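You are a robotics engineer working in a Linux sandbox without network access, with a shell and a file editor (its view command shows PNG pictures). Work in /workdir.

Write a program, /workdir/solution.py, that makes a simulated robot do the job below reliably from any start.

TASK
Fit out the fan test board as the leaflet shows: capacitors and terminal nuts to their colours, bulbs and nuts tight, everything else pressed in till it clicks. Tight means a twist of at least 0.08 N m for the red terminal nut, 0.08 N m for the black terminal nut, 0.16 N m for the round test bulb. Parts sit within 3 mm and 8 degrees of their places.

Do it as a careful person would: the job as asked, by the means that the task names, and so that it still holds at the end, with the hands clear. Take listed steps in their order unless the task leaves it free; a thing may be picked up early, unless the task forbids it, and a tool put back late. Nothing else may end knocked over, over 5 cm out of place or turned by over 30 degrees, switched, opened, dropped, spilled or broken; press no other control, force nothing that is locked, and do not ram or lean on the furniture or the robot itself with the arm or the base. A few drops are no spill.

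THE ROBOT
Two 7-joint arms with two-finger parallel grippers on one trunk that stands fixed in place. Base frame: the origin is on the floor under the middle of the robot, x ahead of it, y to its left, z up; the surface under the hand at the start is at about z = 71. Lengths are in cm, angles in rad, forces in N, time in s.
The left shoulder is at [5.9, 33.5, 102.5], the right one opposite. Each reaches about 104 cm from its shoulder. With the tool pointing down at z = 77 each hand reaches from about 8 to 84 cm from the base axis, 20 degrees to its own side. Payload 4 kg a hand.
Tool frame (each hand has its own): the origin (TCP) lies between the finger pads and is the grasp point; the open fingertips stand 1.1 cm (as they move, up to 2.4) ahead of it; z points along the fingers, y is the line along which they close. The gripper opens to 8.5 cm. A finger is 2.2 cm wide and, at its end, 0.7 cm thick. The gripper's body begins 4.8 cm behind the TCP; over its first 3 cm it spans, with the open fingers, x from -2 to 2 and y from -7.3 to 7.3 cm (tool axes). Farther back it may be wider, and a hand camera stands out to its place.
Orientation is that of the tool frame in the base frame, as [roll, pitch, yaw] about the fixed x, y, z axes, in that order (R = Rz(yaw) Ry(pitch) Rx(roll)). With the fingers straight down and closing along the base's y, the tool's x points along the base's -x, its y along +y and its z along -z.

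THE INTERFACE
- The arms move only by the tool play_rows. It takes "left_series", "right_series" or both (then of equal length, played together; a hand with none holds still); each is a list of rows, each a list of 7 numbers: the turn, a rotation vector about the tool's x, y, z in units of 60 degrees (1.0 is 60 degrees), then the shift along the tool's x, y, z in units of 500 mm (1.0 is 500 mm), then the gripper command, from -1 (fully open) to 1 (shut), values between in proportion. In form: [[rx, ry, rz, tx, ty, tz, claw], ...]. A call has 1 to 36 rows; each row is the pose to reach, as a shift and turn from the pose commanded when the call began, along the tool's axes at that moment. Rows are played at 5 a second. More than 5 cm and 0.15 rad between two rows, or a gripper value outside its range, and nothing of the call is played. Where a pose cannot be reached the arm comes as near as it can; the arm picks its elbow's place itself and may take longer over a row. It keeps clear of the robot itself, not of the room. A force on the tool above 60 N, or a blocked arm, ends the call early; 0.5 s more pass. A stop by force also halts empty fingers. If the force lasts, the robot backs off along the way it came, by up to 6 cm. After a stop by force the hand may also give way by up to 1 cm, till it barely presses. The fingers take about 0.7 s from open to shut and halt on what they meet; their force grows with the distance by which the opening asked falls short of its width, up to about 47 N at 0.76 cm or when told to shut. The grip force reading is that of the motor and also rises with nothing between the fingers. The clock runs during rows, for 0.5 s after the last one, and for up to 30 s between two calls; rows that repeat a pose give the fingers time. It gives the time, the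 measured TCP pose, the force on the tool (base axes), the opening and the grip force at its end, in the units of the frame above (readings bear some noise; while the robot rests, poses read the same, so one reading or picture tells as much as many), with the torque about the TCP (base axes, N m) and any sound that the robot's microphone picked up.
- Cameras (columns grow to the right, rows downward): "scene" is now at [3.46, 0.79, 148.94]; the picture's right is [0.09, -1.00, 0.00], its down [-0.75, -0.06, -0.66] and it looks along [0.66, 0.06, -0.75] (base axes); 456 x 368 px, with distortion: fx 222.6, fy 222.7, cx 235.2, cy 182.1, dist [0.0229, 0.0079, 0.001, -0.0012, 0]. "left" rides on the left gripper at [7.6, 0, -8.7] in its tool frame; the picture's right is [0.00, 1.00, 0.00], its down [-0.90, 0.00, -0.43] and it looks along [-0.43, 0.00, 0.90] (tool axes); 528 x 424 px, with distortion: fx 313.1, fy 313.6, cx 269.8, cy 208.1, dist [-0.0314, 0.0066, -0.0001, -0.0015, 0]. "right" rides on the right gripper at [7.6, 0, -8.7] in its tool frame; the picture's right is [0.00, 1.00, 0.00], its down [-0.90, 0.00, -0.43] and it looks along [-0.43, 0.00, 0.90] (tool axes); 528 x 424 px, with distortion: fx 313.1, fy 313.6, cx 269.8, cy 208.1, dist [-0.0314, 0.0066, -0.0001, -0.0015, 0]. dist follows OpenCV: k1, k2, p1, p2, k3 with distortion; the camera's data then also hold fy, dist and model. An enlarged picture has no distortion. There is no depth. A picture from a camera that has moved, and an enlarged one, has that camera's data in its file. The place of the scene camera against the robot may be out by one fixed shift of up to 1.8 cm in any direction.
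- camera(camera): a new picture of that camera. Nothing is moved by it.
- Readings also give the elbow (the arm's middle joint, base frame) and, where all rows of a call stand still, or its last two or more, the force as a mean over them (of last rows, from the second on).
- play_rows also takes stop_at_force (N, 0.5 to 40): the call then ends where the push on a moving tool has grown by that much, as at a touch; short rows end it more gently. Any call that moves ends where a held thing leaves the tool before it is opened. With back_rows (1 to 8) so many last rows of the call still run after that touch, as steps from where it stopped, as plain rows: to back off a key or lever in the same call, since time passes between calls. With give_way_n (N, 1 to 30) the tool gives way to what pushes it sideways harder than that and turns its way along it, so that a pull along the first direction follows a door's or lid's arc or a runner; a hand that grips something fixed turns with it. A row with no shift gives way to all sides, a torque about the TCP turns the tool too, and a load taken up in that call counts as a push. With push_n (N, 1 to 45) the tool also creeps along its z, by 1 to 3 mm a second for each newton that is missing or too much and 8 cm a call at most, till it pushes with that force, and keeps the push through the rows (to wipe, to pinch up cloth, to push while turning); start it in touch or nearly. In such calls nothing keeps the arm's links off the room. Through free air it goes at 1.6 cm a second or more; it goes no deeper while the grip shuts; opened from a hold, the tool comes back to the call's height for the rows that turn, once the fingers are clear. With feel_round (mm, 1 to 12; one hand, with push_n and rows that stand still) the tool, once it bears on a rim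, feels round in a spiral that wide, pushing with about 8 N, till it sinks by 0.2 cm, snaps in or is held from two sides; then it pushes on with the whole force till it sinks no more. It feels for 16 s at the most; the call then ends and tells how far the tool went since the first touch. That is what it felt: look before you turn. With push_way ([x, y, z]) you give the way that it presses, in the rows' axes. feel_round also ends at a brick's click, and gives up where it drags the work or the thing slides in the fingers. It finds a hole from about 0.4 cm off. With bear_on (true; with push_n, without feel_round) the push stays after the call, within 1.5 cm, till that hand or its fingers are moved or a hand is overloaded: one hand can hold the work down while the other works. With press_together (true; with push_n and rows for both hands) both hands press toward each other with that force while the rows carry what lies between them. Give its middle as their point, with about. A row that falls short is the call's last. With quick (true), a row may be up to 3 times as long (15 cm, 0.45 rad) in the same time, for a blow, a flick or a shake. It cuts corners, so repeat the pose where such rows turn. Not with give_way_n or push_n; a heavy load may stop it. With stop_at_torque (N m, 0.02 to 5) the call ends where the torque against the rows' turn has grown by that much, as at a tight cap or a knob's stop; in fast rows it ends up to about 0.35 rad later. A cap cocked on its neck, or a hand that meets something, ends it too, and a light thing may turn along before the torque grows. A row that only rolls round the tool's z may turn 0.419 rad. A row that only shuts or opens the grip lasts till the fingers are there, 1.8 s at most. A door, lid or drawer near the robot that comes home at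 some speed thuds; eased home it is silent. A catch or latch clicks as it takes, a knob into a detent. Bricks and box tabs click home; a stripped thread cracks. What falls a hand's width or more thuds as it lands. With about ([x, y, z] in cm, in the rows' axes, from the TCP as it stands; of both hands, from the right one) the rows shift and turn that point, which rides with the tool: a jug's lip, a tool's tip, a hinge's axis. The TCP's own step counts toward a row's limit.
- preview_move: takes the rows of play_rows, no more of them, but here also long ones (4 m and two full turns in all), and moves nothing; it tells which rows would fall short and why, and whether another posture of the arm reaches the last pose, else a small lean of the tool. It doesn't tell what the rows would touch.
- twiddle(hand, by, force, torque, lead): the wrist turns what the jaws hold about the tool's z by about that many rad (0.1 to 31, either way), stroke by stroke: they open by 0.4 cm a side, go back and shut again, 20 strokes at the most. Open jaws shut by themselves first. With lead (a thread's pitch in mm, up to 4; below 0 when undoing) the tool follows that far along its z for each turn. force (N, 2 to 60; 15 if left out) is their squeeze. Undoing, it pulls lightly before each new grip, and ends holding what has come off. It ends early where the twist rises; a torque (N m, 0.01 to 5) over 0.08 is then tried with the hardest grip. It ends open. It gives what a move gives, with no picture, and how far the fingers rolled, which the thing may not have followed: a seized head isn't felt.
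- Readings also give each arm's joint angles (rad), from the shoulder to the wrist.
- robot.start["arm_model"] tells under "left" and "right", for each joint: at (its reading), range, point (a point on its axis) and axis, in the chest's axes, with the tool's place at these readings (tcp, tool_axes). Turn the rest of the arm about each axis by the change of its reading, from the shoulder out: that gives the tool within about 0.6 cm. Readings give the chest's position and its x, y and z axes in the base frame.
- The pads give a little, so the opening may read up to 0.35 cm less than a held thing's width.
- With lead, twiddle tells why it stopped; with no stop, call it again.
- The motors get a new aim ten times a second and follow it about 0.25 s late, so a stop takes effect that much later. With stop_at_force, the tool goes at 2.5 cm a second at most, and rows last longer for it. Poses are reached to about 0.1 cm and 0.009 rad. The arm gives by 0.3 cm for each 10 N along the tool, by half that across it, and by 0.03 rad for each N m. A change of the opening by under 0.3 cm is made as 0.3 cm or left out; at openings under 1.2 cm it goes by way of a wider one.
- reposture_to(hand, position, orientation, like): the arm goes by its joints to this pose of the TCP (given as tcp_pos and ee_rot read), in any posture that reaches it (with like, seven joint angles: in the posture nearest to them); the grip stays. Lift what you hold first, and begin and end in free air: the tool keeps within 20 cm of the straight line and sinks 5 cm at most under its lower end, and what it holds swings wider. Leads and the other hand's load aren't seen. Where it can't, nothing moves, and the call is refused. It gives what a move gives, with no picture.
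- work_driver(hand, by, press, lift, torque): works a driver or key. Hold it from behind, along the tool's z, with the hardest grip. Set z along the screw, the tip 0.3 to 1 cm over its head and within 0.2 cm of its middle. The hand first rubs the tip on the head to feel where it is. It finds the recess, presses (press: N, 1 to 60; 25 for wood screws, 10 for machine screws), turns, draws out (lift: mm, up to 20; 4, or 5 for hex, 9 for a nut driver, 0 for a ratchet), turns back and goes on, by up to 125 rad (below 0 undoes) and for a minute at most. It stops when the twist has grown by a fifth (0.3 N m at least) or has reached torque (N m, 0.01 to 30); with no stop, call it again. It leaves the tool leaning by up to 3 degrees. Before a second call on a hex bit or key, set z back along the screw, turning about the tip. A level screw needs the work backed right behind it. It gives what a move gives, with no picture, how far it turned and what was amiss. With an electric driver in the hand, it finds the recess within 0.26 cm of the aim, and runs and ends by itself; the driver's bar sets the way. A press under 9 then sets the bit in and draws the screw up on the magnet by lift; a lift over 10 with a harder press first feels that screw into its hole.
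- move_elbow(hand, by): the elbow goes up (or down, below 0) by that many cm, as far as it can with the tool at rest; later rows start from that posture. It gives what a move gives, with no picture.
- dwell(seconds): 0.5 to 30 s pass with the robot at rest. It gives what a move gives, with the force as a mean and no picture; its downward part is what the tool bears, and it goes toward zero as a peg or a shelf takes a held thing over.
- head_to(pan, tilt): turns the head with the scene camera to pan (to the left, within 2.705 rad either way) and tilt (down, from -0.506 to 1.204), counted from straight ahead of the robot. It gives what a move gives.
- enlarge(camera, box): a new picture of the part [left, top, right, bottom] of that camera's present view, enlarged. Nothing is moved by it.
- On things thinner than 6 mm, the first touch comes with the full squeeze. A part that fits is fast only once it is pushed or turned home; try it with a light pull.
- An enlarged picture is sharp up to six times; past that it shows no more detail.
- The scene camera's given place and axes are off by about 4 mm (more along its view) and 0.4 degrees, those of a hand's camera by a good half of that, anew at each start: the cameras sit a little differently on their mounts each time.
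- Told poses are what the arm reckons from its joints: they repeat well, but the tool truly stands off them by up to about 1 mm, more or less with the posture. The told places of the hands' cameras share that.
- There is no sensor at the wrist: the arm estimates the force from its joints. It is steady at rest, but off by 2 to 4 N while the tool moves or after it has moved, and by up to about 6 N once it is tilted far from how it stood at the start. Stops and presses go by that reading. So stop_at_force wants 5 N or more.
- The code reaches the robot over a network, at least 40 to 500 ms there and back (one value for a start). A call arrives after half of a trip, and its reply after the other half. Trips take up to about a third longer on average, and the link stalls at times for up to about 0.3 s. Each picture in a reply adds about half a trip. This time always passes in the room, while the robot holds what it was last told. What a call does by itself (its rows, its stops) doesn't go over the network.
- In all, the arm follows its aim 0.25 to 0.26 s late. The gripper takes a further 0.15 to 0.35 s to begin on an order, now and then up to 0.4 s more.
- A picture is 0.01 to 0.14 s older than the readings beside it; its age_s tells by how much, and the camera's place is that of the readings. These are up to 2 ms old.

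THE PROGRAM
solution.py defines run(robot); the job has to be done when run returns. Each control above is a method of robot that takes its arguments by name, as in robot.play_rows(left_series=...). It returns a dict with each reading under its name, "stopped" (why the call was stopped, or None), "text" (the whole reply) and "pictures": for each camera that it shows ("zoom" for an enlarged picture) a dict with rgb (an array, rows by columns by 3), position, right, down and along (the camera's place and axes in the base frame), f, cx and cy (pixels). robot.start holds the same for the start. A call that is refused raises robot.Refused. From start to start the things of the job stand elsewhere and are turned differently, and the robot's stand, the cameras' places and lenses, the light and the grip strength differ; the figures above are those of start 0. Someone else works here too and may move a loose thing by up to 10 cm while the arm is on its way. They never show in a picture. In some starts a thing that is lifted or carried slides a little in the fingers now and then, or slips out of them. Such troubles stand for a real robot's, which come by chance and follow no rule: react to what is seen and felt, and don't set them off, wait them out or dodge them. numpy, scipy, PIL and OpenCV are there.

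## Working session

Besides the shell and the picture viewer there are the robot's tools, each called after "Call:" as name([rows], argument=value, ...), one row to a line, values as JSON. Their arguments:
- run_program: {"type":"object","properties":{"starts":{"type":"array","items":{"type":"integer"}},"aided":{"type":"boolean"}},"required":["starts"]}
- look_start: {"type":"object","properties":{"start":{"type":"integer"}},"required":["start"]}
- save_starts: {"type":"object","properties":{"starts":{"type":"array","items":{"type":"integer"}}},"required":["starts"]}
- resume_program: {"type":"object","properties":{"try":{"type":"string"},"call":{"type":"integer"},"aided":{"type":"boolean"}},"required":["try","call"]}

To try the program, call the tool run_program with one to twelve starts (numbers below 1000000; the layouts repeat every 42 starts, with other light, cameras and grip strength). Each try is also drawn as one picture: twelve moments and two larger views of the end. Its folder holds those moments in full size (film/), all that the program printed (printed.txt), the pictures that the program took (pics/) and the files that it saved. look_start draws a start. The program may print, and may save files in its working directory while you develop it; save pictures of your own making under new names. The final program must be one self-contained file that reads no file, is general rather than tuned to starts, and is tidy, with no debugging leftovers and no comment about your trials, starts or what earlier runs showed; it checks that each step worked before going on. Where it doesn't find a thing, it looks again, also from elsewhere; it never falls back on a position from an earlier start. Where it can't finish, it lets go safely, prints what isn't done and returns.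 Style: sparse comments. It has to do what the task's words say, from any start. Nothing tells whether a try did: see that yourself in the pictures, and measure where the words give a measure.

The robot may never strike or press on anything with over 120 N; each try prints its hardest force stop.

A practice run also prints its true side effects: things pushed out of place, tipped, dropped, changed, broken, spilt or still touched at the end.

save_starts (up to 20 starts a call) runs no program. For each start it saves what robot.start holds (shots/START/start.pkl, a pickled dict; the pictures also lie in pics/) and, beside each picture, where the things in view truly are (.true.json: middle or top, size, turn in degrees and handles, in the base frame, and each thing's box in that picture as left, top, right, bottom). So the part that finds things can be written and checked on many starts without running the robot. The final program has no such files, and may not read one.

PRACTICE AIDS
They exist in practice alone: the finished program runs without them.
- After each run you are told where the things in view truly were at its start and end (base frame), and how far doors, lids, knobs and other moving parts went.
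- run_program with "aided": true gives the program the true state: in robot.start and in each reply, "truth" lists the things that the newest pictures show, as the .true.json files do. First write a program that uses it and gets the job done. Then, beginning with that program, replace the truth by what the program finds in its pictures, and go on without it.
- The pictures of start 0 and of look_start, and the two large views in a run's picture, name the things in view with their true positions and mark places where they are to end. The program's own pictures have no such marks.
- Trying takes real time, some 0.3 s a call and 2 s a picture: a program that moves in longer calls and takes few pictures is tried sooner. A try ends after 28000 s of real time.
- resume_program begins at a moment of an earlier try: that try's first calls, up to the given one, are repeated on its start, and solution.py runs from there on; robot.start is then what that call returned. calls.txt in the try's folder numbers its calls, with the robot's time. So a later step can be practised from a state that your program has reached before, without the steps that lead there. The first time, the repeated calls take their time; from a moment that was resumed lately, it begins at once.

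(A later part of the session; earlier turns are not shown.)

Call:
run_program(starts=[200,201,202,203,204,205,206,207,208,209])

```text
start 200: the program ran to its end; ended at 2053 s after 929 calls; force stops 0; side effects: none; picture: runs/036_start200/film.png
truly, at the start (base frame, cm): fan test board middle [60.5, -11.0, 74.7], turned -90.0 degrees; white rocker module middle [52.3, -44.9, 72.9], turned -78.0 degrees; white rocker module middle [42.6, -20.5, 72.1], turned -147.0 degrees; white rocker module middle [50.7, -36.1, 72.9], turned 40.0 degrees; white rocker module middle [68.3, -52.7, 72.8], turned 0.0 degrees; cream regulator module middle [43.3, -31.1, 73.7], turned 145.0 degrees; black regulator knob middle [61.6, -46.1, 72.7], turned -124.0 degrees; red neon lens middle [52.3, -30.2, 72.6], turned 42.0 degrees; white test capacitor middle [62.6, -41.0, 73.0], turned -81.0 degrees; yellow test capacitor middle [78.7, -43.7, 72.2], turned -55.0 degrees; blue test capacitor middle [71.9, -44.9, 72.2], turned 56.0 degrees; green test capacitor middle [74.5, -32.3, 72.2], turned -174.0 degrees; porcelain fuse carrier middle [50.9, 28.5, 73.0], turned 134.0 degrees; porcelain fuse carrier middle [51.2, 22.3, 72.8], turned -57.0 degrees; porcelain fuse carrier middle [54.3, 11.6, 73.7], turned -91.0 degrees; black shorting link middle [46.1, 29.3, 73.6], turned -91.0 degrees
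truly, at the end (base frame, cm): fan test board middle [60.5, -11.0, 74.7], turned -90.0 degrees; white rocker module middle [60.5, -15.7, 76.0], turned -90.0 degrees; white rocker module middle [60.5, -11.4, 76.0], turned -90.0 degrees; white rocker module middle [60.5, -20.0, 76.0], turned -90.0 degrees; white rocker module middle [60.5, -24.3, 76.0], turned -89.0 degrees; cream regulator module middle [60.4, 0.2, 76.3], turned -90.0 degrees; black regulator knob middle [60.4, 0.2, 78.0], turned -82.0 degrees; red neon lens middle [60.4, -6.0, 75.9], turned -11.0 degrees; white test capacitor middle [67.7, -11.4, 77.9], turned -36.0 degrees; yellow test capacitor middle [67.7, -15.7, 77.9], turned -74.0 degrees; blue test capacitor middle [67.7, -20.0, 77.9], turned 117.0 degrees; green test capacitor middle [67.7, -24.3, 78.0], turned -4.0 degrees; porcelain fuse carrier middle [53.3, -2.2, 77.7], turned -90.0 degrees; porcelain fuse carrier middle [53.2, 2.0, 77.7], turned 90.0 degrees; porcelain fuse carrier middle [53.3, -6.4, 77.7], turned -90.0 degrees; black shorting link middle [53.3, -11.4, 76.3], turned -89.0 degrees

start 201: the program ran to its end; ended at 1874 s after 901 calls; force stops 1, the hardest at 60 N; side effects: none; picture: runs/036_start201/film.png
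truly, at the start (base frame, cm): fan test board middle [60.5, 9.0, 74.7], turned -90.0 degrees; white rocker module middle [43.3, -2.2, 72.1], turned -30.0 degrees; white rocker module middle [41.5, -16.9, 72.9], turned 175.0 degrees; white rocker module middle [48.7, -15.4, 72.9], turned -29.0 degrees; white rocker module middle [40.8, -25.8, 72.9], turned 169.0 degrees; cream regulator module middle [42.3, -7.6, 73.4], turned 0.0 degrees; black regulator knob middle [61.1, -13.6, 72.7], turned -141.0 degrees; red neon lens middle [50.8, -27.8, 72.6], turned 110.0 degrees; white test capacitor middle [69.1, -20.6, 72.7], turned -37.0 degrees; yellow test capacitor middle [66.7, -13.7, 73.0], turned -106.0 degrees; blue test capacitor middle [70.7, -11.6, 72.2], turned -89.0 degrees; green test capacitor middle [80.0, -28.0, 72.2], turned 179.0 degrees; porcelain fuse carrier middle [54.9, 35.4, 72.8], turned -118.0 degrees; porcelain fuse carrier middle [52.1, 44.4, 72.8], turned -18.0 degrees; porcelain fuse carrier middle [46.4, 37.6, 72.8], turned -62.0 degrees; black shorting link middle [47.1, 49.7, 73.6], turned -86.0 degrees
truly, at the end (base frame, cm): fan test board middle [60.5, 9.0, 74.7], turned -90.0 degrees; white rocker module middle [60.5, -4.3, 76.0], turned 90.0 degrees; white rocker module middle [60.5, 8.6, 76.0], turned 90.0 degrees; white rocker module middle [60.5, 4.3, 76.0], turned -90.0 degrees; white rocker module middle [60.5, 0.0, 76.0], turned -90.0 degrees; cream regulator module middle [60.5, 20.2, 76.3], turned -90.0 degrees; black regulator knob middle [60.5, 20.2, 78.0], turned 129.0 degrees; red neon lens middle [60.5, 14.0, 75.9], turned 169.0 degrees; white test capacitor middle [67.7, 8.6, 77.9], turned 17.0 degrees; yellow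 test capacitor middle [67.7, 4.3, 77.9], turned 154.0 degrees; blue test capacitor middle [67.7, -0.1, 77.9], turned 0.0 degrees; green test capacitor middle [67.7, -4.4, 77.9], turned -165.0 degrees; porcelain fuse carrier middle [53.3, 22.0, 77.7], turned -90.0 degrees; porcelain fuse carrier middle [53.3, 17.8, 77.7], turned -90.0 degrees; porcelain fuse carrier middle [53.3, 13.6, 77.7], turned -90.0 degrees; black shorting link middle [53.3, 8.6, 76.3], turned 90.0 degrees

start 202: the program ran to its end; ended at 1764 s after 888 calls; force stops 0; side effects: none; picture: runs/036_start202/film.png
truly, at the start (base frame, cm): fan test board middle [60.5, 9.0, 74.7], turned -90.0 degrees; white rocker module middle [44.0, -2.0, 72.1], turned 1.0 degrees; white rocker module middle [51.2, -11.0, 72.9], turned -75.0 degrees; white rocker module middle [59.3, -24.5, 72.9], turned 138.0 degrees; white rocker module middle [44.2, -31.2, 72.9], turned -143.0 degrees; cream regulator module middle [44.9, -7.6, 73.5], turned -71.0 degrees; black regulator knob middle [50.9, -23.2, 72.7], turned 21.0 degrees; red neon lens middle [59.2, -10.5, 72.6], turned -14.0 degrees; white test capacitor middle [72.0, -19.3, 72.2], turned -17.0 degrees; yellow test capacitor middle [76.1, -10.7, 72.2], turned -40.0 degrees; blue test capacitor middle [76.2, -29.1, 72.2], turned -82.0 degrees; green test capacitor middle [76.6, -22.5, 72.2], turned 175.0 degrees; porcelain fuse carrier middle [56.2, 48.4, 73.7], turned -91.0 degrees; porcelain fuse carrier middle [56.0, 40.4, 73.7], turned -91.0 degrees; porcelain fuse carrier middle [53.1, 35.7, 72.8], turned -112.0 degrees; black shorting link middle [50.1, 47.9, 72.5], turned -167.0 degrees
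truly, at the end (base frame, cm): fan test board middle [60.5, 9.0, 74.7], turned -90.0 degrees; white rocker module middle [60.4, -4.3, 76.0], turned 89.0 degrees; white rocker module middle [60.4, 4.3, 76.0], turned -89.0 degrees; white rocker module middle [60.5, 8.6, 76.0], turned 90.0 degrees; white rocker module middle [60.4, 0.0, 76.0], turned -90.0 degrees; cream regulator module middle [60.5, 20.2, 76.3], turned -90.0 degrees; black regulator knob middle [60.5, 20.2, 78.0], turned 6.0 degrees; red neon lens middle [60.5, 14.0, 75.9], turned 177.0 degrees; white test capacitor middle [67.7, 8.6, 77.9], turned 139.0 degrees; yellow test capacitor middle [67.6, 4.3, 77.9], turned -44.0 degrees; blue test capacitor middle [67.6, 0.0, 77.9], turned -46.0 degrees; green test capacitor middle [67.6, -4.3, 77.9], turned 43.0 degrees; porcelain fuse carrier middle [53.3, 17.8, 77.7], turned 90.0 degrees; porcelain fuse carrier middle [53.3, 13.6, 77.7], turned -90.0 degrees; porcelain fuse carrier middle [53.3, 22.0, 77.6], turned -90.0 degrees; black shorting link middle [53.2, 4.3, 76.3], turned 90.0 degrees

start 203: the program ran to its end; ended at 1973 s after 957 calls; force stops 1, the hardest at 60 N; side effects: none; picture: runs/036_start203/film.png
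truly, at the start (base frame, cm): fan test board middle [55.5, -1.0, 74.7], turned -90.0 degrees; white rocker module middle [36.4, -33.8, 72.9], turned 169.0 degrees; white rocker module middle [50.5, -36.2, 72.9], turned -165.0 degrees; white rocker module middle [45.5, -36.4, 72.9], turned -80.0 degrees; white rocker module middle [50.3, -44.0, 72.9], turned 102.0 degrees; cream regulator module middle [45.0, -23.5, 73.7], turned 175.0 degrees; black regulator knob middle [38.8, -12.0, 71.9], turned 45.0 degrees; red neon lens middle [41.5, -16.6, 71.8], turned -65.0 degrees; white test capacitor middle [65.4, -35.0, 72.2], turned 61.0 degrees; yellow test capacitor middle [59.6, -27.4, 73.0], turned -41.0 degrees; blue test capacitor middle [63.7, -30.4, 72.2], turned 87.0 degrees; green test capacitor middle [64.8, -23.4, 72.2], turned -61.0 degrees; porcelain fuse carrier middle [50.0, 39.3, 73.7], turned -87.0 degrees; porcelain fuse carrier middle [39.9, 21.2, 72.8], turned -78.0 degrees; porcelain fuse carrier middle [50.8, 23.4, 73.7], turned -87.0 degrees; black shorting link middle [37.9, 35.3, 72.5], turned 106.0 degrees
truly, at the end (base frame, cm): fan test board middle [55.6, -1.0, 74.7], turned -90.0 degrees; white rocker module middle [55.6, -14.3, 76.0], turned 90.0 degrees; white rocker module middle [55.6, -5.7, 76.0], turned -90.0 degrees; white rocker module middle [55.6, -10.0, 76.0], turned -89.0 degrees; white rocker module middle [55.6, -1.4, 76.0], turned -89.0 degrees; cream regulator module middle [55.5, 10.2, 76.3], turned 90.0 degrees; black regulator knob middle [55.5, 10.2, 78.0], turned -119.0 degrees; red neon lens middle [55.6, 4.0, 75.9], turned 119.0 degrees; white test capacitor middle [62.8, -1.4, 77.9], turned 159.0 degrees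; yellow test capacitor middle [62.8, -5.7, 77.9], turned -121.0 degrees; blue test capacitor middle [62.8, -10.0, 77.9], turned -74.0 degrees; green test capacitor middle [62.8, -14.3, 77.9], turned -165.0 degrees; porcelain fuse carrier middle [48.4, 7.7, 77.7], turned 90.0 degrees; porcelain fuse carrier middle [48.3, 11.9, 77.7], turned -90.0 degrees; porcelain fuse carrier middle [48.4, 3.5, 77.7], turned 90.0 degrees; black shorting link middle [48.4, -5.8, 76.3], turned -90.0 degrees

start 204: the program ran to its end; ended at 2272 s after 1091 calls; force stops 0; side effects: none; picture: runs/036_start204/film.png
truly, at the start (base frame, cm): fan test board middle [70.5, 9.0, 74.7], turned -90.0 degrees; white rocker module middle [57.6, -18.7, 72.9], turned -71.0 degrees; white rocker module middle [54.7, -5.9, 72.1], turned -1.0 degrees; white rocker module middle [66.2, -24.6, 73.3], turned -90.0 degrees; white rocker module middle [62.6, -30.1, 72.9], turned -17.0 degrees; cream regulator module middle [56.7, -13.3, 73.7], turned -90.0 degrees; black regulator knob middle [52.6, -21.7, 72.7], turned -8.0 degrees; red neon lens middle [64.9, -12.3, 72.6], turned 133.0 degrees; white test capacitor middle [73.1, -21.7, 73.0], turned 151.0 degrees; yellow test capacitor middle [76.3, -14.4, 73.0], turned 158.0 degrees; blue test capacitor middle [86.6, -26.2, 72.2], turned -60.0 degrees; green test capacitor middle [84.4, -14.0, 72.2], turned 175.0 degrees; porcelain fuse carrier middle [53.9, 27.2, 72.8], turned -156.0 degrees; porcelain fuse carrier middle [54.1, 45.5, 72.8], turned -62.0 degrees; porcelain fuse carrier middle [62.1, 33.3, 72.8], turned 85.0 degrees; black shorting link middle [55.1, 21.9, 71.7], turned 155.0 degrees
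truly, at the end (base frame, cm): fan test board middle [70.3, 8.9, 74.7], turned -91.0 degrees; white rocker module middle [70.3, 4.2, 76.0], turned -91.0 degrees; white rocker module middle [70.2, -4.4, 76.0], turned -90.0 degrees; white rocker module middle [70.3, 8.5, 76.0], turned -90.0 degrees; white rocker module middle [70.2, -0.1, 76.0], turned -91.0 degrees; cream regulator module middle [70.5, 20.1, 76.3], turned 89.0 degrees; black regulator knob middle [70.5, 20.1, 78.0], turned 126.0 degrees; red neon lens middle [70.4, 13.9, 75.9], turned 153.0 degrees; white test capacitor middle [77.5, 8.4, 77.9], turned 79.0 degrees; yellow test capacitor middle [77.5, 4.1, 78.0], turned -147.0 degrees; blue test capacitor middle [77.4, -0.2, 77.9], turned 113.0 degrees; green test capacitor middle [77.3, -4.5, 77.9], turned -170.0 degrees; porcelain fuse carrier middle [63.2, 13.6, 77.6], turned 89.0 degrees; porcelain fuse carrier middle [63.3, 17.8, 77.7], turned -91.0 degrees; porcelain fuse carrier middle [63.3, 22.0, 77.7], turned -91.0 degrees; black shorting link middle [63.1, 4.3, 76.3], turned -91.0 degrees

start 205: the program ran to its end; ended at 2028 s after 1025 calls; force stops 0; side effects: none; picture: runs/036_start205/film.png
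truly, at the start (base frame, cm): fan test board middle [65.5, -1.0, 74.7], turned -90.0 degrees; white rocker module middle [46.8, -37.6, 72.9], turned -169.0 degrees; white rocker module middle [53.1, -31.4, 72.9], turned 86.0 degrees; white rocker module middle [66.8, -39.5, 72.9], turned 99.0 degrees; white rocker module middle [61.7, -45.0, 72.7], turned -90.0 degrees; cream regulator module middle [48.7, -22.8, 73.7], turned -10.0 degrees; black regulator knob middle [61.6, -32.9, 72.7], turned 36.0 degrees; red neon lens middle [66.7, -21.0, 72.6], turned -113.0 degrees; white test capacitor middle [82.0, -35.3, 72.2], turned 149.0 degrees; yellow test capacitor middle [81.4, -20.5, 72.2], turned 156.0 degrees; blue test capacitor middle [74.4, -23.5, 72.6], turned 45.0 degrees; green test capacitor middle [80.1, -29.7, 72.2], turned 178.0 degrees; porcelain fuse carrier middle [49.5, 32.0, 72.8], turned -32.0 degrees; porcelain fuse carrier middle [56.3, 21.6, 72.8], turned -63.0 degrees; porcelain fuse carrier middle [62.9, 21.6, 73.7], turned -90.0 degrees; black shorting link middle [50.4, 39.3, 72.5], turned 107.0 degrees
truly, at the end (base frame, cm): fan test board middle [65.3, -0.9, 74.7], turned -91.0 degrees; white rocker module middle [65.2, -5.6, 76.0], turned 90.0 degrees; white rocker module middle [65.3, -1.3, 76.0], turned -90.0 degrees; white rocker module middle [65.2, -9.9, 76.0], turned 89.0 degrees; white rocker module middle [65.1, -14.2, 76.0], turned -91.0 degrees; cream regulator module middle [65.4, 10.3, 76.3], turned -91.0 degrees; black regulator knob middle [65.4, 10.3, 78.0], turned -115.0 degrees; red neon lens middle [65.3, 4.1, 75.9], turned -49.0 degrees; white test capacitor middle [72.5, -1.4, 77.9], turned -135.0 degrees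; yellow test capacitor middle [72.4, -5.7, 77.9], turned -132.0 degrees; blue test capacitor middle [72.4, -10.0, 77.9], turned -24.0 degrees; green test capacitor middle [72.3, -14.3, 77.9], turned -53.0 degrees; porcelain fuse carrier middle [58.3, 12.1, 77.7], turned 89.0 degrees; porcelain fuse carrier middle [58.2, 7.9, 77.7], turned 89.0 degrees; porcelain fuse carrier middle [58.1, 3.7, 77.7], turned 89.0 degrees; black shorting link middle [58.1, -1.3, 76.3], turned -90.0 degrees

start 206: the program ran to its end; ended at 2173 s after 944 calls; force stops 0; side effects: none; picture: runs/036_start206/film.png
truly, at the start (base frame, cm): fan test board middle [55.5, -1.0, 74.7], turned -90.0 degrees; white rocker module middle [56.2, -32.1, 72.9], turned 169.0 degrees; white rocker module middle [36.6, -19.1, 72.9], turned 107.0 degrees; white rocker module middle [47.6, -33.6, 72.9], turned -94.0 degrees; white rocker module middle [34.5, -40.1, 72.5], turned 178.0 degrees; cream regulator module middle [48.4, -21.9, 73.7], turned -38.0 degrees; black regulator knob middle [38.6, -10.4, 71.9], turned 171.0 degrees; red neon lens middle [54.1, -25.2, 72.6], turned -175.0 degrees; white test capacitor middle [71.5, -34.4, 72.2], turned -1.0 degrees; yellow test capacitor middle [67.7, -27.8, 72.2], turned -27.0 degrees; blue test capacitor middle [70.5, -28.0, 72.2], turned 165.0 degrees; green test capacitor middle [68.1, -39.2, 72.2], turned 28.0 degrees; porcelain fuse carrier middle [49.8, 39.5, 73.7], turned -89.0 degrees; porcelain fuse carrier middle [49.9, 31.5, 73.7], turned -89.0 degrees; porcelain fuse carrier middle [45.2, 23.2, 72.8], turned -61.0 degrees; black shorting link middle [47.2, 35.4, 72.5], turned 108.0 degrees
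truly, at the end (base frame, cm): fan test board middle [55.5, -1.1, 74.7], turned -90.0 degrees; white rocker module middle [55.5, -14.4, 76.0], turned -90.0 degrees; white rocker module middle [55.5, -1.5, 76.0], turned 90.0 degrees; white rocker module middle [55.5, -5.8, 76.0], turned 90.0 degrees; white rocker module middle [55.5, -10.1, 76.0], turned -90.0 degrees; cream regulator module middle [55.5, 10.1, 76.3], turned -90.0 degrees; black regulator knob middle [55.5, 10.1, 78.0], turned -23.0 degrees; red neon lens middle [55.5, 3.9, 75.9], turned -117.0 degrees; white test capacitor middle [62.7, -1.5, 77.9], turned -124.0 degrees; yellow test capacitor middle [62.7, -5.8, 77.9], turned 79.0 degrees; blue test capacitor middle [62.7, -10.1, 77.9], turned -8.0 degrees; green test capacitor middle [62.7, -14.4, 77.9], turned -46.0 degrees; porcelain fuse carrier middle [48.4, 3.6, 77.7], turned -90.0 degrees; porcelain fuse carrier middle [48.4, 7.8, 77.7], turned 90.0 degrees; porcelain fuse carrier middle [48.4, 12.0, 77.7], turned -90.0 degrees; black shorting link middle [48.3, -1.4, 76.3], turned 90.0 degrees

start 207: the program ran to its end; ended at 1851 s after 965 calls; force stops 1, the hardest at 60 N; side effects: none; picture: runs/036_start207/film.png
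truly, at the start (base frame, cm): fan test board middle [55.5, 4.0, 74.7], turned -90.0 degrees; white rocker module middle [48.9, -20.0, 72.9], turned -87.0 degrees; white rocker module middle [40.1, -29.6, 72.9], turned 148.0 degrees; white rocker module middle [40.0, -7.6, 72.1], turned -14.0 degrees; white rocker module middle [34.5, -25.4, 72.5], turned -179.0 degrees; cream regulator module middle [40.3, -16.2, 73.7], turned -135.0 degrees; black regulator knob middle [45.7, -26.8, 72.7], turned -95.0 degrees; red neon lens middle [53.0, -33.8, 72.7], turned 63.0 degrees; white test capacitor middle [62.1, -27.8, 73.0], turned 63.0 degrees; yellow test capacitor middle [65.6, -18.3, 72.2], turned 67.0 degrees; blue test capacitor middle [65.5, -22.7, 72.2], turned 159.0 degrees; green test capacitor middle [60.9, -32.2, 73.0], turned -177.0 degrees; porcelain fuse carrier middle [40.1, 22.4, 72.8], turned -81.0 degrees; porcelain fuse carrier middle [47.4, 36.8, 72.8], turned 77.0 degrees; porcelain fuse carrier middle [49.7, 26.5, 73.7], turned -90.0 degrees; black shorting link middle [41.2, 44.0, 73.6], turned -90.0 degrees
truly, at the end (base frame, cm): fan test board middle [55.5, 4.0, 74.7], turned -90.0 degrees; white rocker module middle [55.4, -0.7, 76.0], turned -90.0 degrees; white rocker module middle [55.4, -9.3, 76.0], turned 89.0 degrees; white rocker module middle [55.4, -5.0, 76.0], turned 90.0 degrees; white rocker module middle [55.5, 3.6, 76.0], turned -90.0 degrees; cream regulator module middle [55.5, 15.2, 76.3], turned -90.0 degrees; black regulator knob middle [55.5, 15.2, 78.0], turned 160.0 degrees; red neon lens middle [55.5, 9.0, 75.9], turned -104.0 degrees; white test capacitor middle [62.7, 3.6, 77.9], turned 124.0 degrees;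 yellow test capacitor middle [62.6, -0.7, 77.9], turned -44.0 degrees; blue test capacitor middle [62.6, -5.0, 77.9], turned -44.0 degrees; green test capacitor middle [62.6, -9.3, 77.9], turned -160.0 degrees; porcelain fuse carrier middle [48.4, 12.9, 77.7], turned -90.0 degrees; porcelain fuse carrier middle [48.4, 17.1, 77.7], turned 90.0 degrees; porcelain fuse carrier middle [48.3, 8.7, 77.7], turned 90.0 degrees; black shorting link middle [48.3, 3.7, 76.3], turned 90.0 degrees

start 208: the program ran to its end; ended at 1892 s after 907 calls; force stops 0; side effects: none; picture: runs/036_start208/film.png
truly, at the start (base frame, cm): fan test board middle [60.5, -1.0, 74.7], turned -90.0 degrees; white rocker module middle [52.4, -23.0, 72.9], turned -135.0 degrees; white rocker module middle [62.0, -28.7, 72.9], turned -113.0 degrees; white rocker module middle [42.6, -11.3, 72.1], turned 134.0 degrees; white rocker module middle [48.0, -45.7, 72.6], turned -90.0 degrees; cream regulator module middle [42.2, -18.8, 73.7], turned -76.0 degrees; black regulator knob middle [47.7, -32.8, 72.7], turned -12.0 degrees; red neon lens middle [42.2, -32.0, 72.6], turned -12.0 degrees; white test capacitor middle [65.9, -38.5, 73.0], turned 169.0 degrees; yellow test capacitor middle [72.9, -27.9, 72.2], turned -173.0 degrees; blue test capacitor middle [74.5, -22.3, 72.2], turned 158.0 degrees; green test capacitor middle [70.7, -37.8, 72.2], turned -174.0 degrees; porcelain fuse carrier middle [54.7, 37.5, 73.7], turned -90.0 degrees; porcelain fuse carrier middle [45.5, 13.5, 72.0], turned 74.0 degrees; porcelain fuse carrier middle [54.7, 21.5, 73.7], turned -90.0 degrees; black shorting link middle [48.9, 37.0, 72.5], turned -52.0 degrees
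truly, at the end (base frame, cm): fan test board middle [60.3, -1.1, 74.7], turned -91.0 degrees; white rocker module middle [60.2, -5.8, 76.0], turned -90.0 degrees; white rocker module middle [60.2, -10.1, 76.0], turned 89.0 degrees; white rocker module middle [60.3, -1.5, 76.0], turned -91.0 degrees; white rocker module middle [60.1, -14.4, 76.0], turned -91.0 degrees; cream regulator module middle [60.5, 10.1, 76.3], turned 89.0 degrees; black regulator knob middle [60.5, 10.1, 78.0], turned -163.0 degrees; red neon lens middle [60.4, 3.9, 75.9], turned -77.0 degrees; white test capacitor middle [67.5, -1.6, 77.9], turned 107.0 degrees; yellow test capacitor middle [67.4, -5.9, 77.9], turned 100.0 degrees; blue test capacitor middle [67.4, -10.2, 77.9], turned 36.0 degrees; green test capacitor middle [67.3, -14.5, 77.9], turned -134.0 degrees; porcelain fuse carrier middle [53.3, 7.8, 77.7], turned -91.0 degrees; porcelain fuse carrier middle [53.4, 12.0, 77.7], turned 89.0 degrees; porcelain fuse carrier middle [53.2, 3.6, 77.7], turned -91.0 degrees; black shorting link middle [53.0, -5.7, 76.3], turned -91.0 degrees

start 209: the program ran to its end; ended at 2352 s after 1155 calls; force stops 1, the hardest at 60 N; side effects: none; picture: runs/036_start209/film.png
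truly, at the start (base frame, cm): fan test board middle [70.5, -11.0, 74.7], turned -90.0 degrees; white rocker module middle [51.6, -42.1, 72.9], turned 170.0 degrees; white rocker module middle [53.9, -27.2, 72.6], turned 90.0 degrees; white rocker module middle [63.9, -46.5, 72.9], turned -125.0 degrees; white rocker module middle [58.4, -55.7, 72.6], turned -90.0 degrees; cream regulator module middle [60.1, -34.7, 73.7], turned 156.0 degrees; black regulator knob middle [53.2, -49.3, 72.7], turned 165.0 degrees; red neon lens middle [52.8, -34.1, 72.6], turned 30.0 degrees; white test capacitor middle [82.1, -33.3, 72.2], turned -35.0 degrees; yellow test capacitor middle [74.2, -34.7, 73.0], turned -106.0 degrees; blue test capacitor middle [80.9, -39.3, 72.2], turned -95.0 degrees; green test capacitor middle [79.3, -49.2, 72.2], turned 91.0 degrees; porcelain fuse carrier middle [67.4, 28.0, 73.7], turned -93.0 degrees; porcelain fuse carrier middle [67.0, 20.1, 73.7], turned -93.0 degrees; porcelain fuse carrier middle [53.7, 5.4, 72.0], turned 8.0 degrees; black shorting link middle [56.0, 28.4, 72.5], turned 103.0 degrees
truly, at the end (base frame, cm): fan test board middle [70.3, -10.9, 74.7], turned -90.0 degrees; white rocker module middle [70.2, -19.9, 76.0], turned 90.0 degrees; white rocker module middle [70.2, -11.3, 76.0], turned 90.0 degrees; white rocker module middle [70.2, -15.6, 76.0], turned 90.0 degrees; white rocker module middle [70.2, -24.2, 76.0], turned 90.0 degrees; cream regulator module middle [70.3, 0.3, 76.3], turned -90.0 degrees; black regulator knob middle [70.3, 0.3, 78.0], turned 135.0 degrees; red neon lens middle [70.3, -5.9, 75.9], turned -26.0 degrees; white test capacitor middle [77.4, -11.4, 77.9], turned -30.0 degrees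; yellow test capacitor middle [77.4, -15.7, 77.9], turned -53.0 degrees; blue test capacitor middle [77.4, -20.0, 77.9], turned -76.0 degrees; green test capacitor middle [77.4, -24.3, 77.9], turned -62.0 degrees; porcelain fuse carrier middle [63.0, -6.3, 77.8], turned 90.0 degrees; porcelain fuse carrier middle [63.1, -2.1, 77.7], turned -90.0 degrees; porcelain fuse carrier middle [63.2, 2.1, 77.7], turned -90.0 degrees; black shorting link middle [63.0, -15.6, 76.3], turned 89.0 degrees
```

```bash
cd /workdir && for r in runs/036_*; do echo == $r; grep -E "SETBACK|Not done|Traceback" $r/log.txt | cut -c1-130; grep SCREWED $r/log.txt | awk '{printf "%s/%s ", $(NF-1), $NF}'; echo; grep "=====" $r/log.txt | awk '{printf "%s ", $3}'; echo; grep "passed its limit" $r/mycalls.txt | cut -c1-130; done; cat runs/036_*/log.txt | grep THUMB | awk '{k=$3; if($4=="capacitor"){k="cap"; f=$7} else {f=$6}; r=($0 ~ /True/)?"click":"no"; print f, r}' | sort | uniq -c
```

```text
== runs/036_start200
  543.2 SETBACK the lens is not where it was
  810.9 SETBACK the blue capacitor slipped
41.05/True 39.74/True 17.77/True 18.96/True 
0 1 2 3 4 5 6 7 8 9 10 11 12 13 14 15 16 17 18 19 20 
== runs/036_start201
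37.58/True 40.17/True 17.88/True 17.18/True 
0 1 2 3 4 5 6 7 8 9 10 11 12 13 14 15 16 17 18 19 20 
  201.2 play_rows {'left_series': 8, 'push_n': 37, 'push_way': [-0.0, 0.01, 1.0], 'give_way_n': 3} p [60.5, 8.63, 79.86] F [0.6, 0
== runs/036_start202
37.59/True 39.99/True 17.73/True 17.3/True 
0 1 2 3 4 5 6 7 8 9 10 11 12 13 14 15 16 17 18 19 20 
== runs/036_start203
  486.7 SETBACK the fingers missed the knob
41.77/True 39.92/True 18.21/True 17.56/True 
0 1 2 3 4 5 6 7 8 9 10 11 12 13 14 15 16 17 18 19 20 
  274.3 play_rows {'left_series': 8, 'push_n': 37, 'push_way': [-0.0, -0.0, 1.0], 'give_way_n': 3} p [55.5, -5.83, 79.86] F [1.4, 
== runs/036_start204
  537.9 SETBACK the knob is not where it was
  863.3 SETBACK the blue capacitor is not where it was
38.29/True 38.02/True 19.33/True 18.64/True 
0 1 2 3 4 5 6 7 8 9 10 11 12 13 14 15 16 17 18 19 20 
== runs/036_start205
37.98/True 38.0/True 18.3/True 18.92/True 
0 1 2 3 4 5 6 7 8 9 10 11 12 13 14 15 16 17 18 19 20 
== runs/036_start206
  146.2 SETBACK the rocker is not where it was
37.56/True 38.07/True 18.05/True 17.02/True 
0 1 2 3 4 5 6 7 8 9 10 11 12 13 14 15 16 17 18 19 20 
== runs/036_start207
  780.0 SETBACK the fingers missed the green capacitor
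40.93/True 38.05/True 17.35/True 17.25/True 
0 1 2 3 4 5 6 7 8 9 10 11 12 13 14 15 16 17 18 19 20 
  758.8 play_rows {'left_series': 8, 'push_n': 28, 'push_way': [-0.01, 0.01, 1.0], 'give_way_n': 3} p [62.86, -5.23, 82.58] F [1.3
== runs/036_start208
 1033.0 SETBACK the link slipped
37.58/True 42.01/True 18.3/True 17.88/True 
0 1 2 3 4 5 6 7 8 9 10 11 12 13 14 15 16 17 18 19 20 
== runs/036_start209
  363.7 SETBACK the left hand missed the rocker
 1903.3 SETBACK the bulb is not where it was
41.12/True 41.3/True 18.37/True 18.75/True 
0 1 2 3 4 5 6 7 8 9 10 11 12 13 14 15 16 17 18 19 20 
  651.9 play_rows {'right_series': 8, 'push_n': 37, 'push_way': [0.0, -0.02, 1.0], 'give_way_n': 3} p [70.06, -24.16, 79.78] F [-0
      1 18 click
     54 18 no
      1 25 no
     21 28 click
     33 28 no
     32 37 click
      1 37 no
      2 45 no
```

```bash
cd /workdir && cat tmp/ends.py && python3 tmp/ends.py 036
```

```text
import sys,glob,numpy as np,cv2
from PIL import Image,ImageDraw
runs=sorted(glob.glob(f'/workdir/runs/{sys.argv[1]}_start*'),key=lambda r:int(r.split('start')[-1]))
if len(sys.argv)>2: runs=[r for r in runs if r.split('start')[-1] in sys.argv[2:]]
cols=3 if len(runs)>4 else 2
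W,H=(520,340) if cols==3 else (780,510)
out=Image.new('RGB',(W*cols,H*((len(runs)+cols-1)//cols)))
for k,r in enumerate(runs):
    im=Image.open(sorted(glob.glob(r+'/film/11_*.png'))[0]).convert('RGB')
    a=np.asarray(im).astype(float)+10
    rg,gb=np.log(a[...,0]/a[...,1]),np.log(a[...,1]/a[...,2])
    m=((rg>0.7)&(a[...,0]>130)&(abs(gb)<0.35)).astype(np.float32); m[:120]=0; m[270:]=0; m[:,:200]=0; m[:,440:]=0
    ys,xs=np.nonzero(m)
    cx,cy=(np.median(xs)-6,np.median(ys)-4) if len(xs) else (320,190)
    c=im.crop((int(cx-78),int(cy-51),int(cx+78),int(cy+51))).resize((W,H),Image.BICUBIC)
    ImageDraw.Draw(c).text((4,4),r.split('/')[-1],fill=(255,255,0))
    out.paste(c,(W*(k%cols),H*(k//cols)))
out.save('/workdir/tmp/a.png')
```

View /workdir/tmp/a.png

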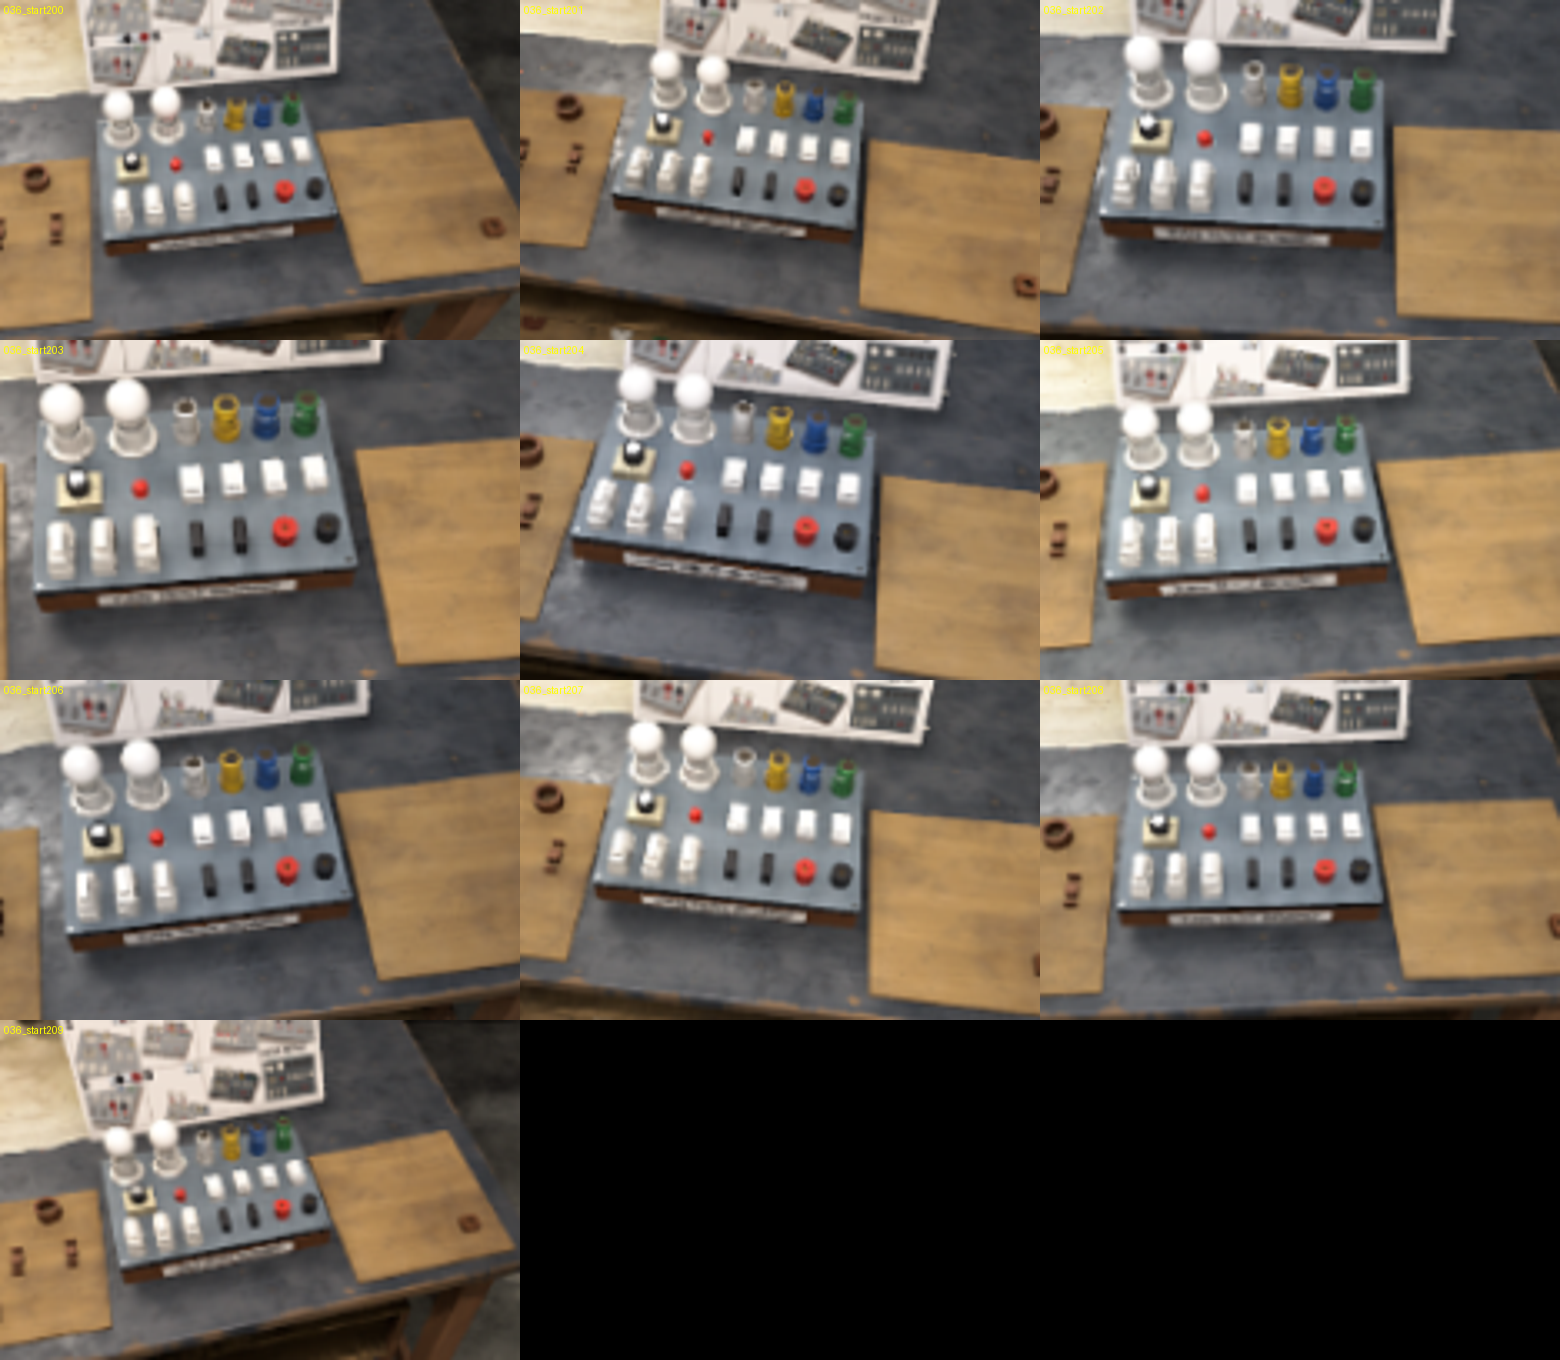

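```bash
cd /workdir && grep -B14 -A22 "THUMB.* 25 " runs/036_*/log.txt | cut -c1-220 | sed 's/^runs.036_//'
```

```text
start209/log.txt-  229.7   TOUCH rocker -0.14 of 1.1 [-0.03  0.01]
start209/log.txt-  247.0     ! left play_rows  {'the left tool went since the first touch': [0.21, 0.03, -0.51]}
start209/log.txt-  249.2   FELT -0.58 [0.13 0.01]
start209/log.txt-  249.2   FAITH rocker 2.51 -1.49
start209/log.txt-  249.2   in hand 0.22 touched touched [0.37 0.39] [1.5] [-0.02  0.02 -0.03] [0.  0.2 0.1] 
start209/log.txt-  251.8   PUSHED rocker [ 0.24 -0.08  0.49] 1.76 False [-1.   2.2 24.7]
start209/log.txt-  254.0   FAITH rocker 2.17 -0.34
start209/log.txt-  254.0   in hand 0.24 touched touched [0.43 0.43] [4.3] [0.02 0.   0.06] [-0.  -0.1  0. ] 
start209/log.txt-  267.6   board 0.53 [-0.13  0.06  0.01] -0.0
start209/log.txt-  271.9   thumb touches 0.97 expected 0.54
start209/log.txt-  274.3   THUMB rocker right 0 18 [0.02 0.01 0.94] False [ 0.1 -0.5 18.2]
start209/log.txt-  276.6   THUMB rocker right 0 28 [0.07 0.05 0.92] False [-0.8 -0.3 26.3]
start209/log.txt-  278.8   THUMB rocker right 0 37 [0.11 0.05 0.89] False [ 0.7  0.3 36.6]
start209/log.txt-  281.1   THUMB rocker right 0 45 [0.31 0.05 0.79] False [ 5.2  1.4 42.9]
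start209/log.txt:  283.3   THUMB rocker right 0 25 [0.35 0.02 0.79] False [ 5.   1.9 23.7]
start209/log.txt-  285.6   THUMB rocker right 0 45 [0.44 0.03 0.7 ] False [ 3.5 -0.7 44.2]
start209/log.txt-  286.8     ! right play_rows  {'right hand out of reach, approached as far as the arm can': 'row 3 (row 3: joint 4 at its end (1 is at the shoulder); short by 0.0 cm and 0.0 rad)'}
start209/log.txt-  293.6   board 0.57 [ 0.05 -0.02  0.  ] 0.2
start209/log.txt-  301.5   PULL rose 0.36 [ 0.4  0.5 -2.1]
start209/log.txt-  302.9  > insert right 0.5 w 4.0 (array([ 70.4, -15.8,  78.1]), 'tilt', 0) 0.5
start209/log.txt-  304.2   in hand 0.14 new new  [-7.6 -6.8 -8.4] [0.04 0.   0.06] [-0.  -0.1  0. ] 
start209/log.txt-  304.2   board 0.6 [-0.    0.02  0.01] 0.1
start209/log.txt-  306.4   FAITH rocker 2.68 -0.42
start209/log.txt-  306.4   in hand 0.17 None None [0.82 0.82] [-8.9] [ 0.04 -0.01  0.06] [ 0.  -0.1 -0. ] 
start209/log.txt-  306.4   board 0.3 [-0.02 -0.02 -0.02] 0.0
start209/log.txt-  308.9   aim [0.02 0.02 0.03] 0.49
start209/log.txt-  311.4   TOUCH rocker -0.15 of 1.1 [-0.01  0.01]
start209/log.txt-  328.6     ! right play_rows  {'the right tool went since the first touch': [0.19, -0.11, 0.1]}
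start209/log.txt-  330.9   FELT -0.08 [ 0.24 -0.05]
start209/log.txt-  333.0   in hand 0.09 failed failed [0.67 0.74] [-8.5 -5.3 -0.  -8.1] [-0.86  0.01 -0.22] [  0.  -10.6  -0. ] SLID
start209/log.txt-  333.0  > insert right 2.3 w 4.0 (array([ 70.3, -15.4,  78.1]), 'tilt', 11) 0.5
start209/log.txt-  335.3   FAITH rocker -0.01 -3.0
start209/log.txt-  335.3   in hand 0.11 None None [0.53 0.53] [-10.9] [0.05 0.   0.06] [176.8   0.   33.7] SLID
start209/log.txt-  335.3  > hand over left 4.8 w 2.2  0.5
start209/log.txt-  342.6   in hand 0.02 None None [0.38 0.38] [-8.1] [-0. -0. -0.] [-0. -0.  0.] 
start209/log.txt-  351.9   taker sees 0.1 [-0.05  0.04 -0.03]
start209/log.txt-  363.7 SETBACK the left hand missed the rocker
```

```bash
cd /workdir && grep -h -o "passed its limit at [0-9]* N" runs/*/mycalls.txt | sort | uniq -c; for r in 201 203 207 209; do grep -B4 -A1 "passed its limit" runs/036_start$r/mycalls.txt | sed -E 's/ q \[[^]]*\]//; s/stopped in row/STOP row/' | cut -c1-200; grep -h "passed its limit" runs/036_start$r/mycalls.txt | grep -o "{'heard.*"; echo; done
```

```text
      1 passed its limit at 118 N
     34 passed its limit at 60 N
      1 passed its limit at 62 N
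      1 passed its limit at 72 N
      1 passed its limit at 73 N
      1 passed its limit at 78 N
      1 passed its limit at 83 N
      1 passed its limit at 91 N
  193.7 play_rows {'left_series': 9, 'stop_at_force': 8} p [60.53, 8.58, 80.83] F [-0.4, 1.1, 0.4] M [0.06, -0.15, 0.15] w 0.0 28.9  
  195.8 play_rows {'left_series': 10, 'stop_at_force': 8} p [60.5, 8.61, 80.28] F [0.6, 1.4, 0.5] M [-0.23, 0.05, 0.21] w 0.0 28.9 STOP row 8 (left hand): the force on the tool changed by as much as w
  198.0 play_rows {'left_series': 8, 'push_n': 18, 'push_way': [-0.0, 0.01, 1.0], 'give_way_n': 3} p [60.52, 8.6, 80.26] F [-1.1, 2.7, 17.1] M [-0.35, 0.2, 0.16] w 0.0 26.0  
  200.2 play_rows {'left_series': 8, 'push_n': 28, 'push_way': [-0.0, 0.0, 1.0], 'give_way_n': 3} p [60.54, 8.6, 80.23] F [-1.8, 2.4, 27.3] M [-0.26, 0.14, 0.15] w 0.0 26.9  
  201.2 play_rows {'left_series': 8, 'push_n': 37, 'push_way': [-0.0, 0.01, 1.0], 'give_way_n': 3} p [60.5, 8.63, 79.86] F [0.6, 0.7, 1.2] M [-0.1, -0.05, 0.06] w 0.0 29.0 STOP row 3 (left hand): the 
  203.4 play_rows {'left_series': 8, 'push_n': 3, 'push_way': [-0.0, 0.01, 1.0], 'give_way_n': 3} p [60.51, 8.62, 79.86] F [0.0, 1.0, 3.7] M [-0.08, -0.07, 0.05] w 0.0 29.0  
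{'heard': 'snap'}

  266.7 play_rows {'left_series': 9, 'stop_at_force': 8} p [55.45, -5.76, 80.83] F [0.4, 0.1, 3.1] M [0.01, -0.13, 0.02] w 0.0 39.3  
  268.8 play_rows {'left_series': 10, 'stop_at_force': 8} p [55.53, -5.81, 80.36] F [1.3, -0.2, 3.1] M [0.0, 0.0, -0.11] w 0.0 39.6 STOP row 8 (left hand): the force on the tool changed by as much as 
  271.0 play_rows {'left_series': 8, 'push_n': 18, 'push_way': [0.0, -0.0, 1.0], 'give_way_n': 3} p [55.51, -5.85, 80.33] F [-0.6, 0.9, 17.4] M [0.14, 0.21, -0.03] w 0.0 38.8  
  273.2 play_rows {'left_series': 8, 'push_n': 28, 'push_way': [-0.0, -0.0, 1.0], 'give_way_n': 3} p [55.52, -5.91, 80.26] F [-1.6, 1.4, 27.1] M [0.04, 0.05, -0.03] w 0.0 38.7  
  274.3 play_rows {'left_series': 8, 'push_n': 37, 'push_way': [-0.0, -0.0, 1.0], 'give_way_n': 3} p [55.5, -5.83, 79.86] F [1.4, -0.3, 2.0] M [-0.01, -0.18, 0.16] w 0.0 39.4 STOP row 3 (left hand): t
  276.6 play_rows {'left_series': 8, 'push_n': 3, 'push_way': [-0.0, 0.0, 1.0], 'give_way_n': 3} p [55.5, -5.83, 79.86] F [0.9, 0.1, 2.5] M [-0.05, -0.24, 0.15] w 0.0 39.5  
{'heard': 'snap'}

  750.8 play_rows {'left_series': 7} p [62.75, -5.1, 87.93] F [0.4, -0.1, -0.2] M [-0.09, 0.04, 0.13] w 4.05 0.0  
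  753.4 play_rows {'left_series': 9, 'stop_at_force': 8} p [62.68, -4.98, 83.6] F [0.2, 0.7, -1.6] M [-0.1, 0.04, -0.02] w 0.0 34.0  
  755.3 play_rows {'left_series': 10, 'stop_at_force': 8} p [62.72, -5.02, 83.01] F [-0.1, 0.2, 0.8] M [0.12, -0.06, -0.03] w 0.0 33.8 STOP row 7 (left hand): the force on the tool changed by as much 
  757.5 play_rows {'left_series': 8, 'push_n': 18, 'push_way': [-0.0, 0.01, 1.0], 'give_way_n': 3} p [62.87, -5.23, 82.95] F [-1.9, 0.8, 18.0] M [0.1, -0.03, -0.02] w 0.0 36.9  
  758.8 play_rows {'left_series': 8, 'push_n': 28, 'push_way': [-0.01, 0.01, 1.0], 'give_way_n': 3} p [62.86, -5.23, 82.58] F [1.3, 0.2, 0.1] M [0.01, 0.07, 0.08] w 0.0 34.0 STOP row 4 (left hand): th
  761.0 play_rows {'left_series': 8, 'push_n': 3, 'push_way': [-0.01, 0.01, 1.0], 'give_way_n': 3} p [62.91, -5.24, 82.57] F [0.6, 0.3, 2.9] M [0.02, 0.14, 0.1] w 0.0 36.6  
{'heard': 'snap'}

  643.6 play_rows {'right_series': 8, 'stop_at_force': 8} p [70.05, -24.28, 81.02] F [-1.6, 0.3, -1.1] M [-0.11, -0.33, -0.07] w 0.0 37.3  
  646.0 play_rows {'right_series': 11, 'stop_at_force': 8} p [69.98, -24.24, 80.31] F [-0.9, -0.8, -1.5] M [0.02, -0.06, -0.09] w 0.0 37.6 STOP row 9 (right hand): the force on the tool changed by as 
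  648.2 play_rows {'right_series': 8, 'push_n': 18, 'push_way': [-0.01, -0.0, 1.0], 'give_way_n': 3} p [70.02, -24.24, 80.29] F [-3.6, -1.8, 18.3] M [0.06, 0.14, -0.06] w 0.0 37.3  
  650.5 play_rows {'right_series': 8, 'push_n': 28, 'push_way': [-0.01, -0.0, 1.0], 'give_way_n': 3} p [70.08, -24.17, 80.18] F [-0.6, -1.0, 27.8] M [-0.01, 0.16, -0.14] w 0.0 36.5  
  651.9 play_rows {'right_series': 8, 'push_n': 37, 'push_way': [0.0, -0.02, 1.0], 'give_way_n': 3} p [70.06, -24.16, 79.78] F [-0.3, 0.5, 0.6] M [-0.05, -0.16, -0.04] w 0.0 37.5 STOP row 5 (right han
  654.2 play_rows {'right_series': 8, 'push_n': 3, 'push_way': [0.01, -0.02, 1.0], 'give_way_n': 3} p [70.16, -24.17, 79.78] F [-1.4, -0.5, 3.7] M [-0.17, -0.13, -0.04] w 0.0 37.5  
{'heard': 'snap'}
```

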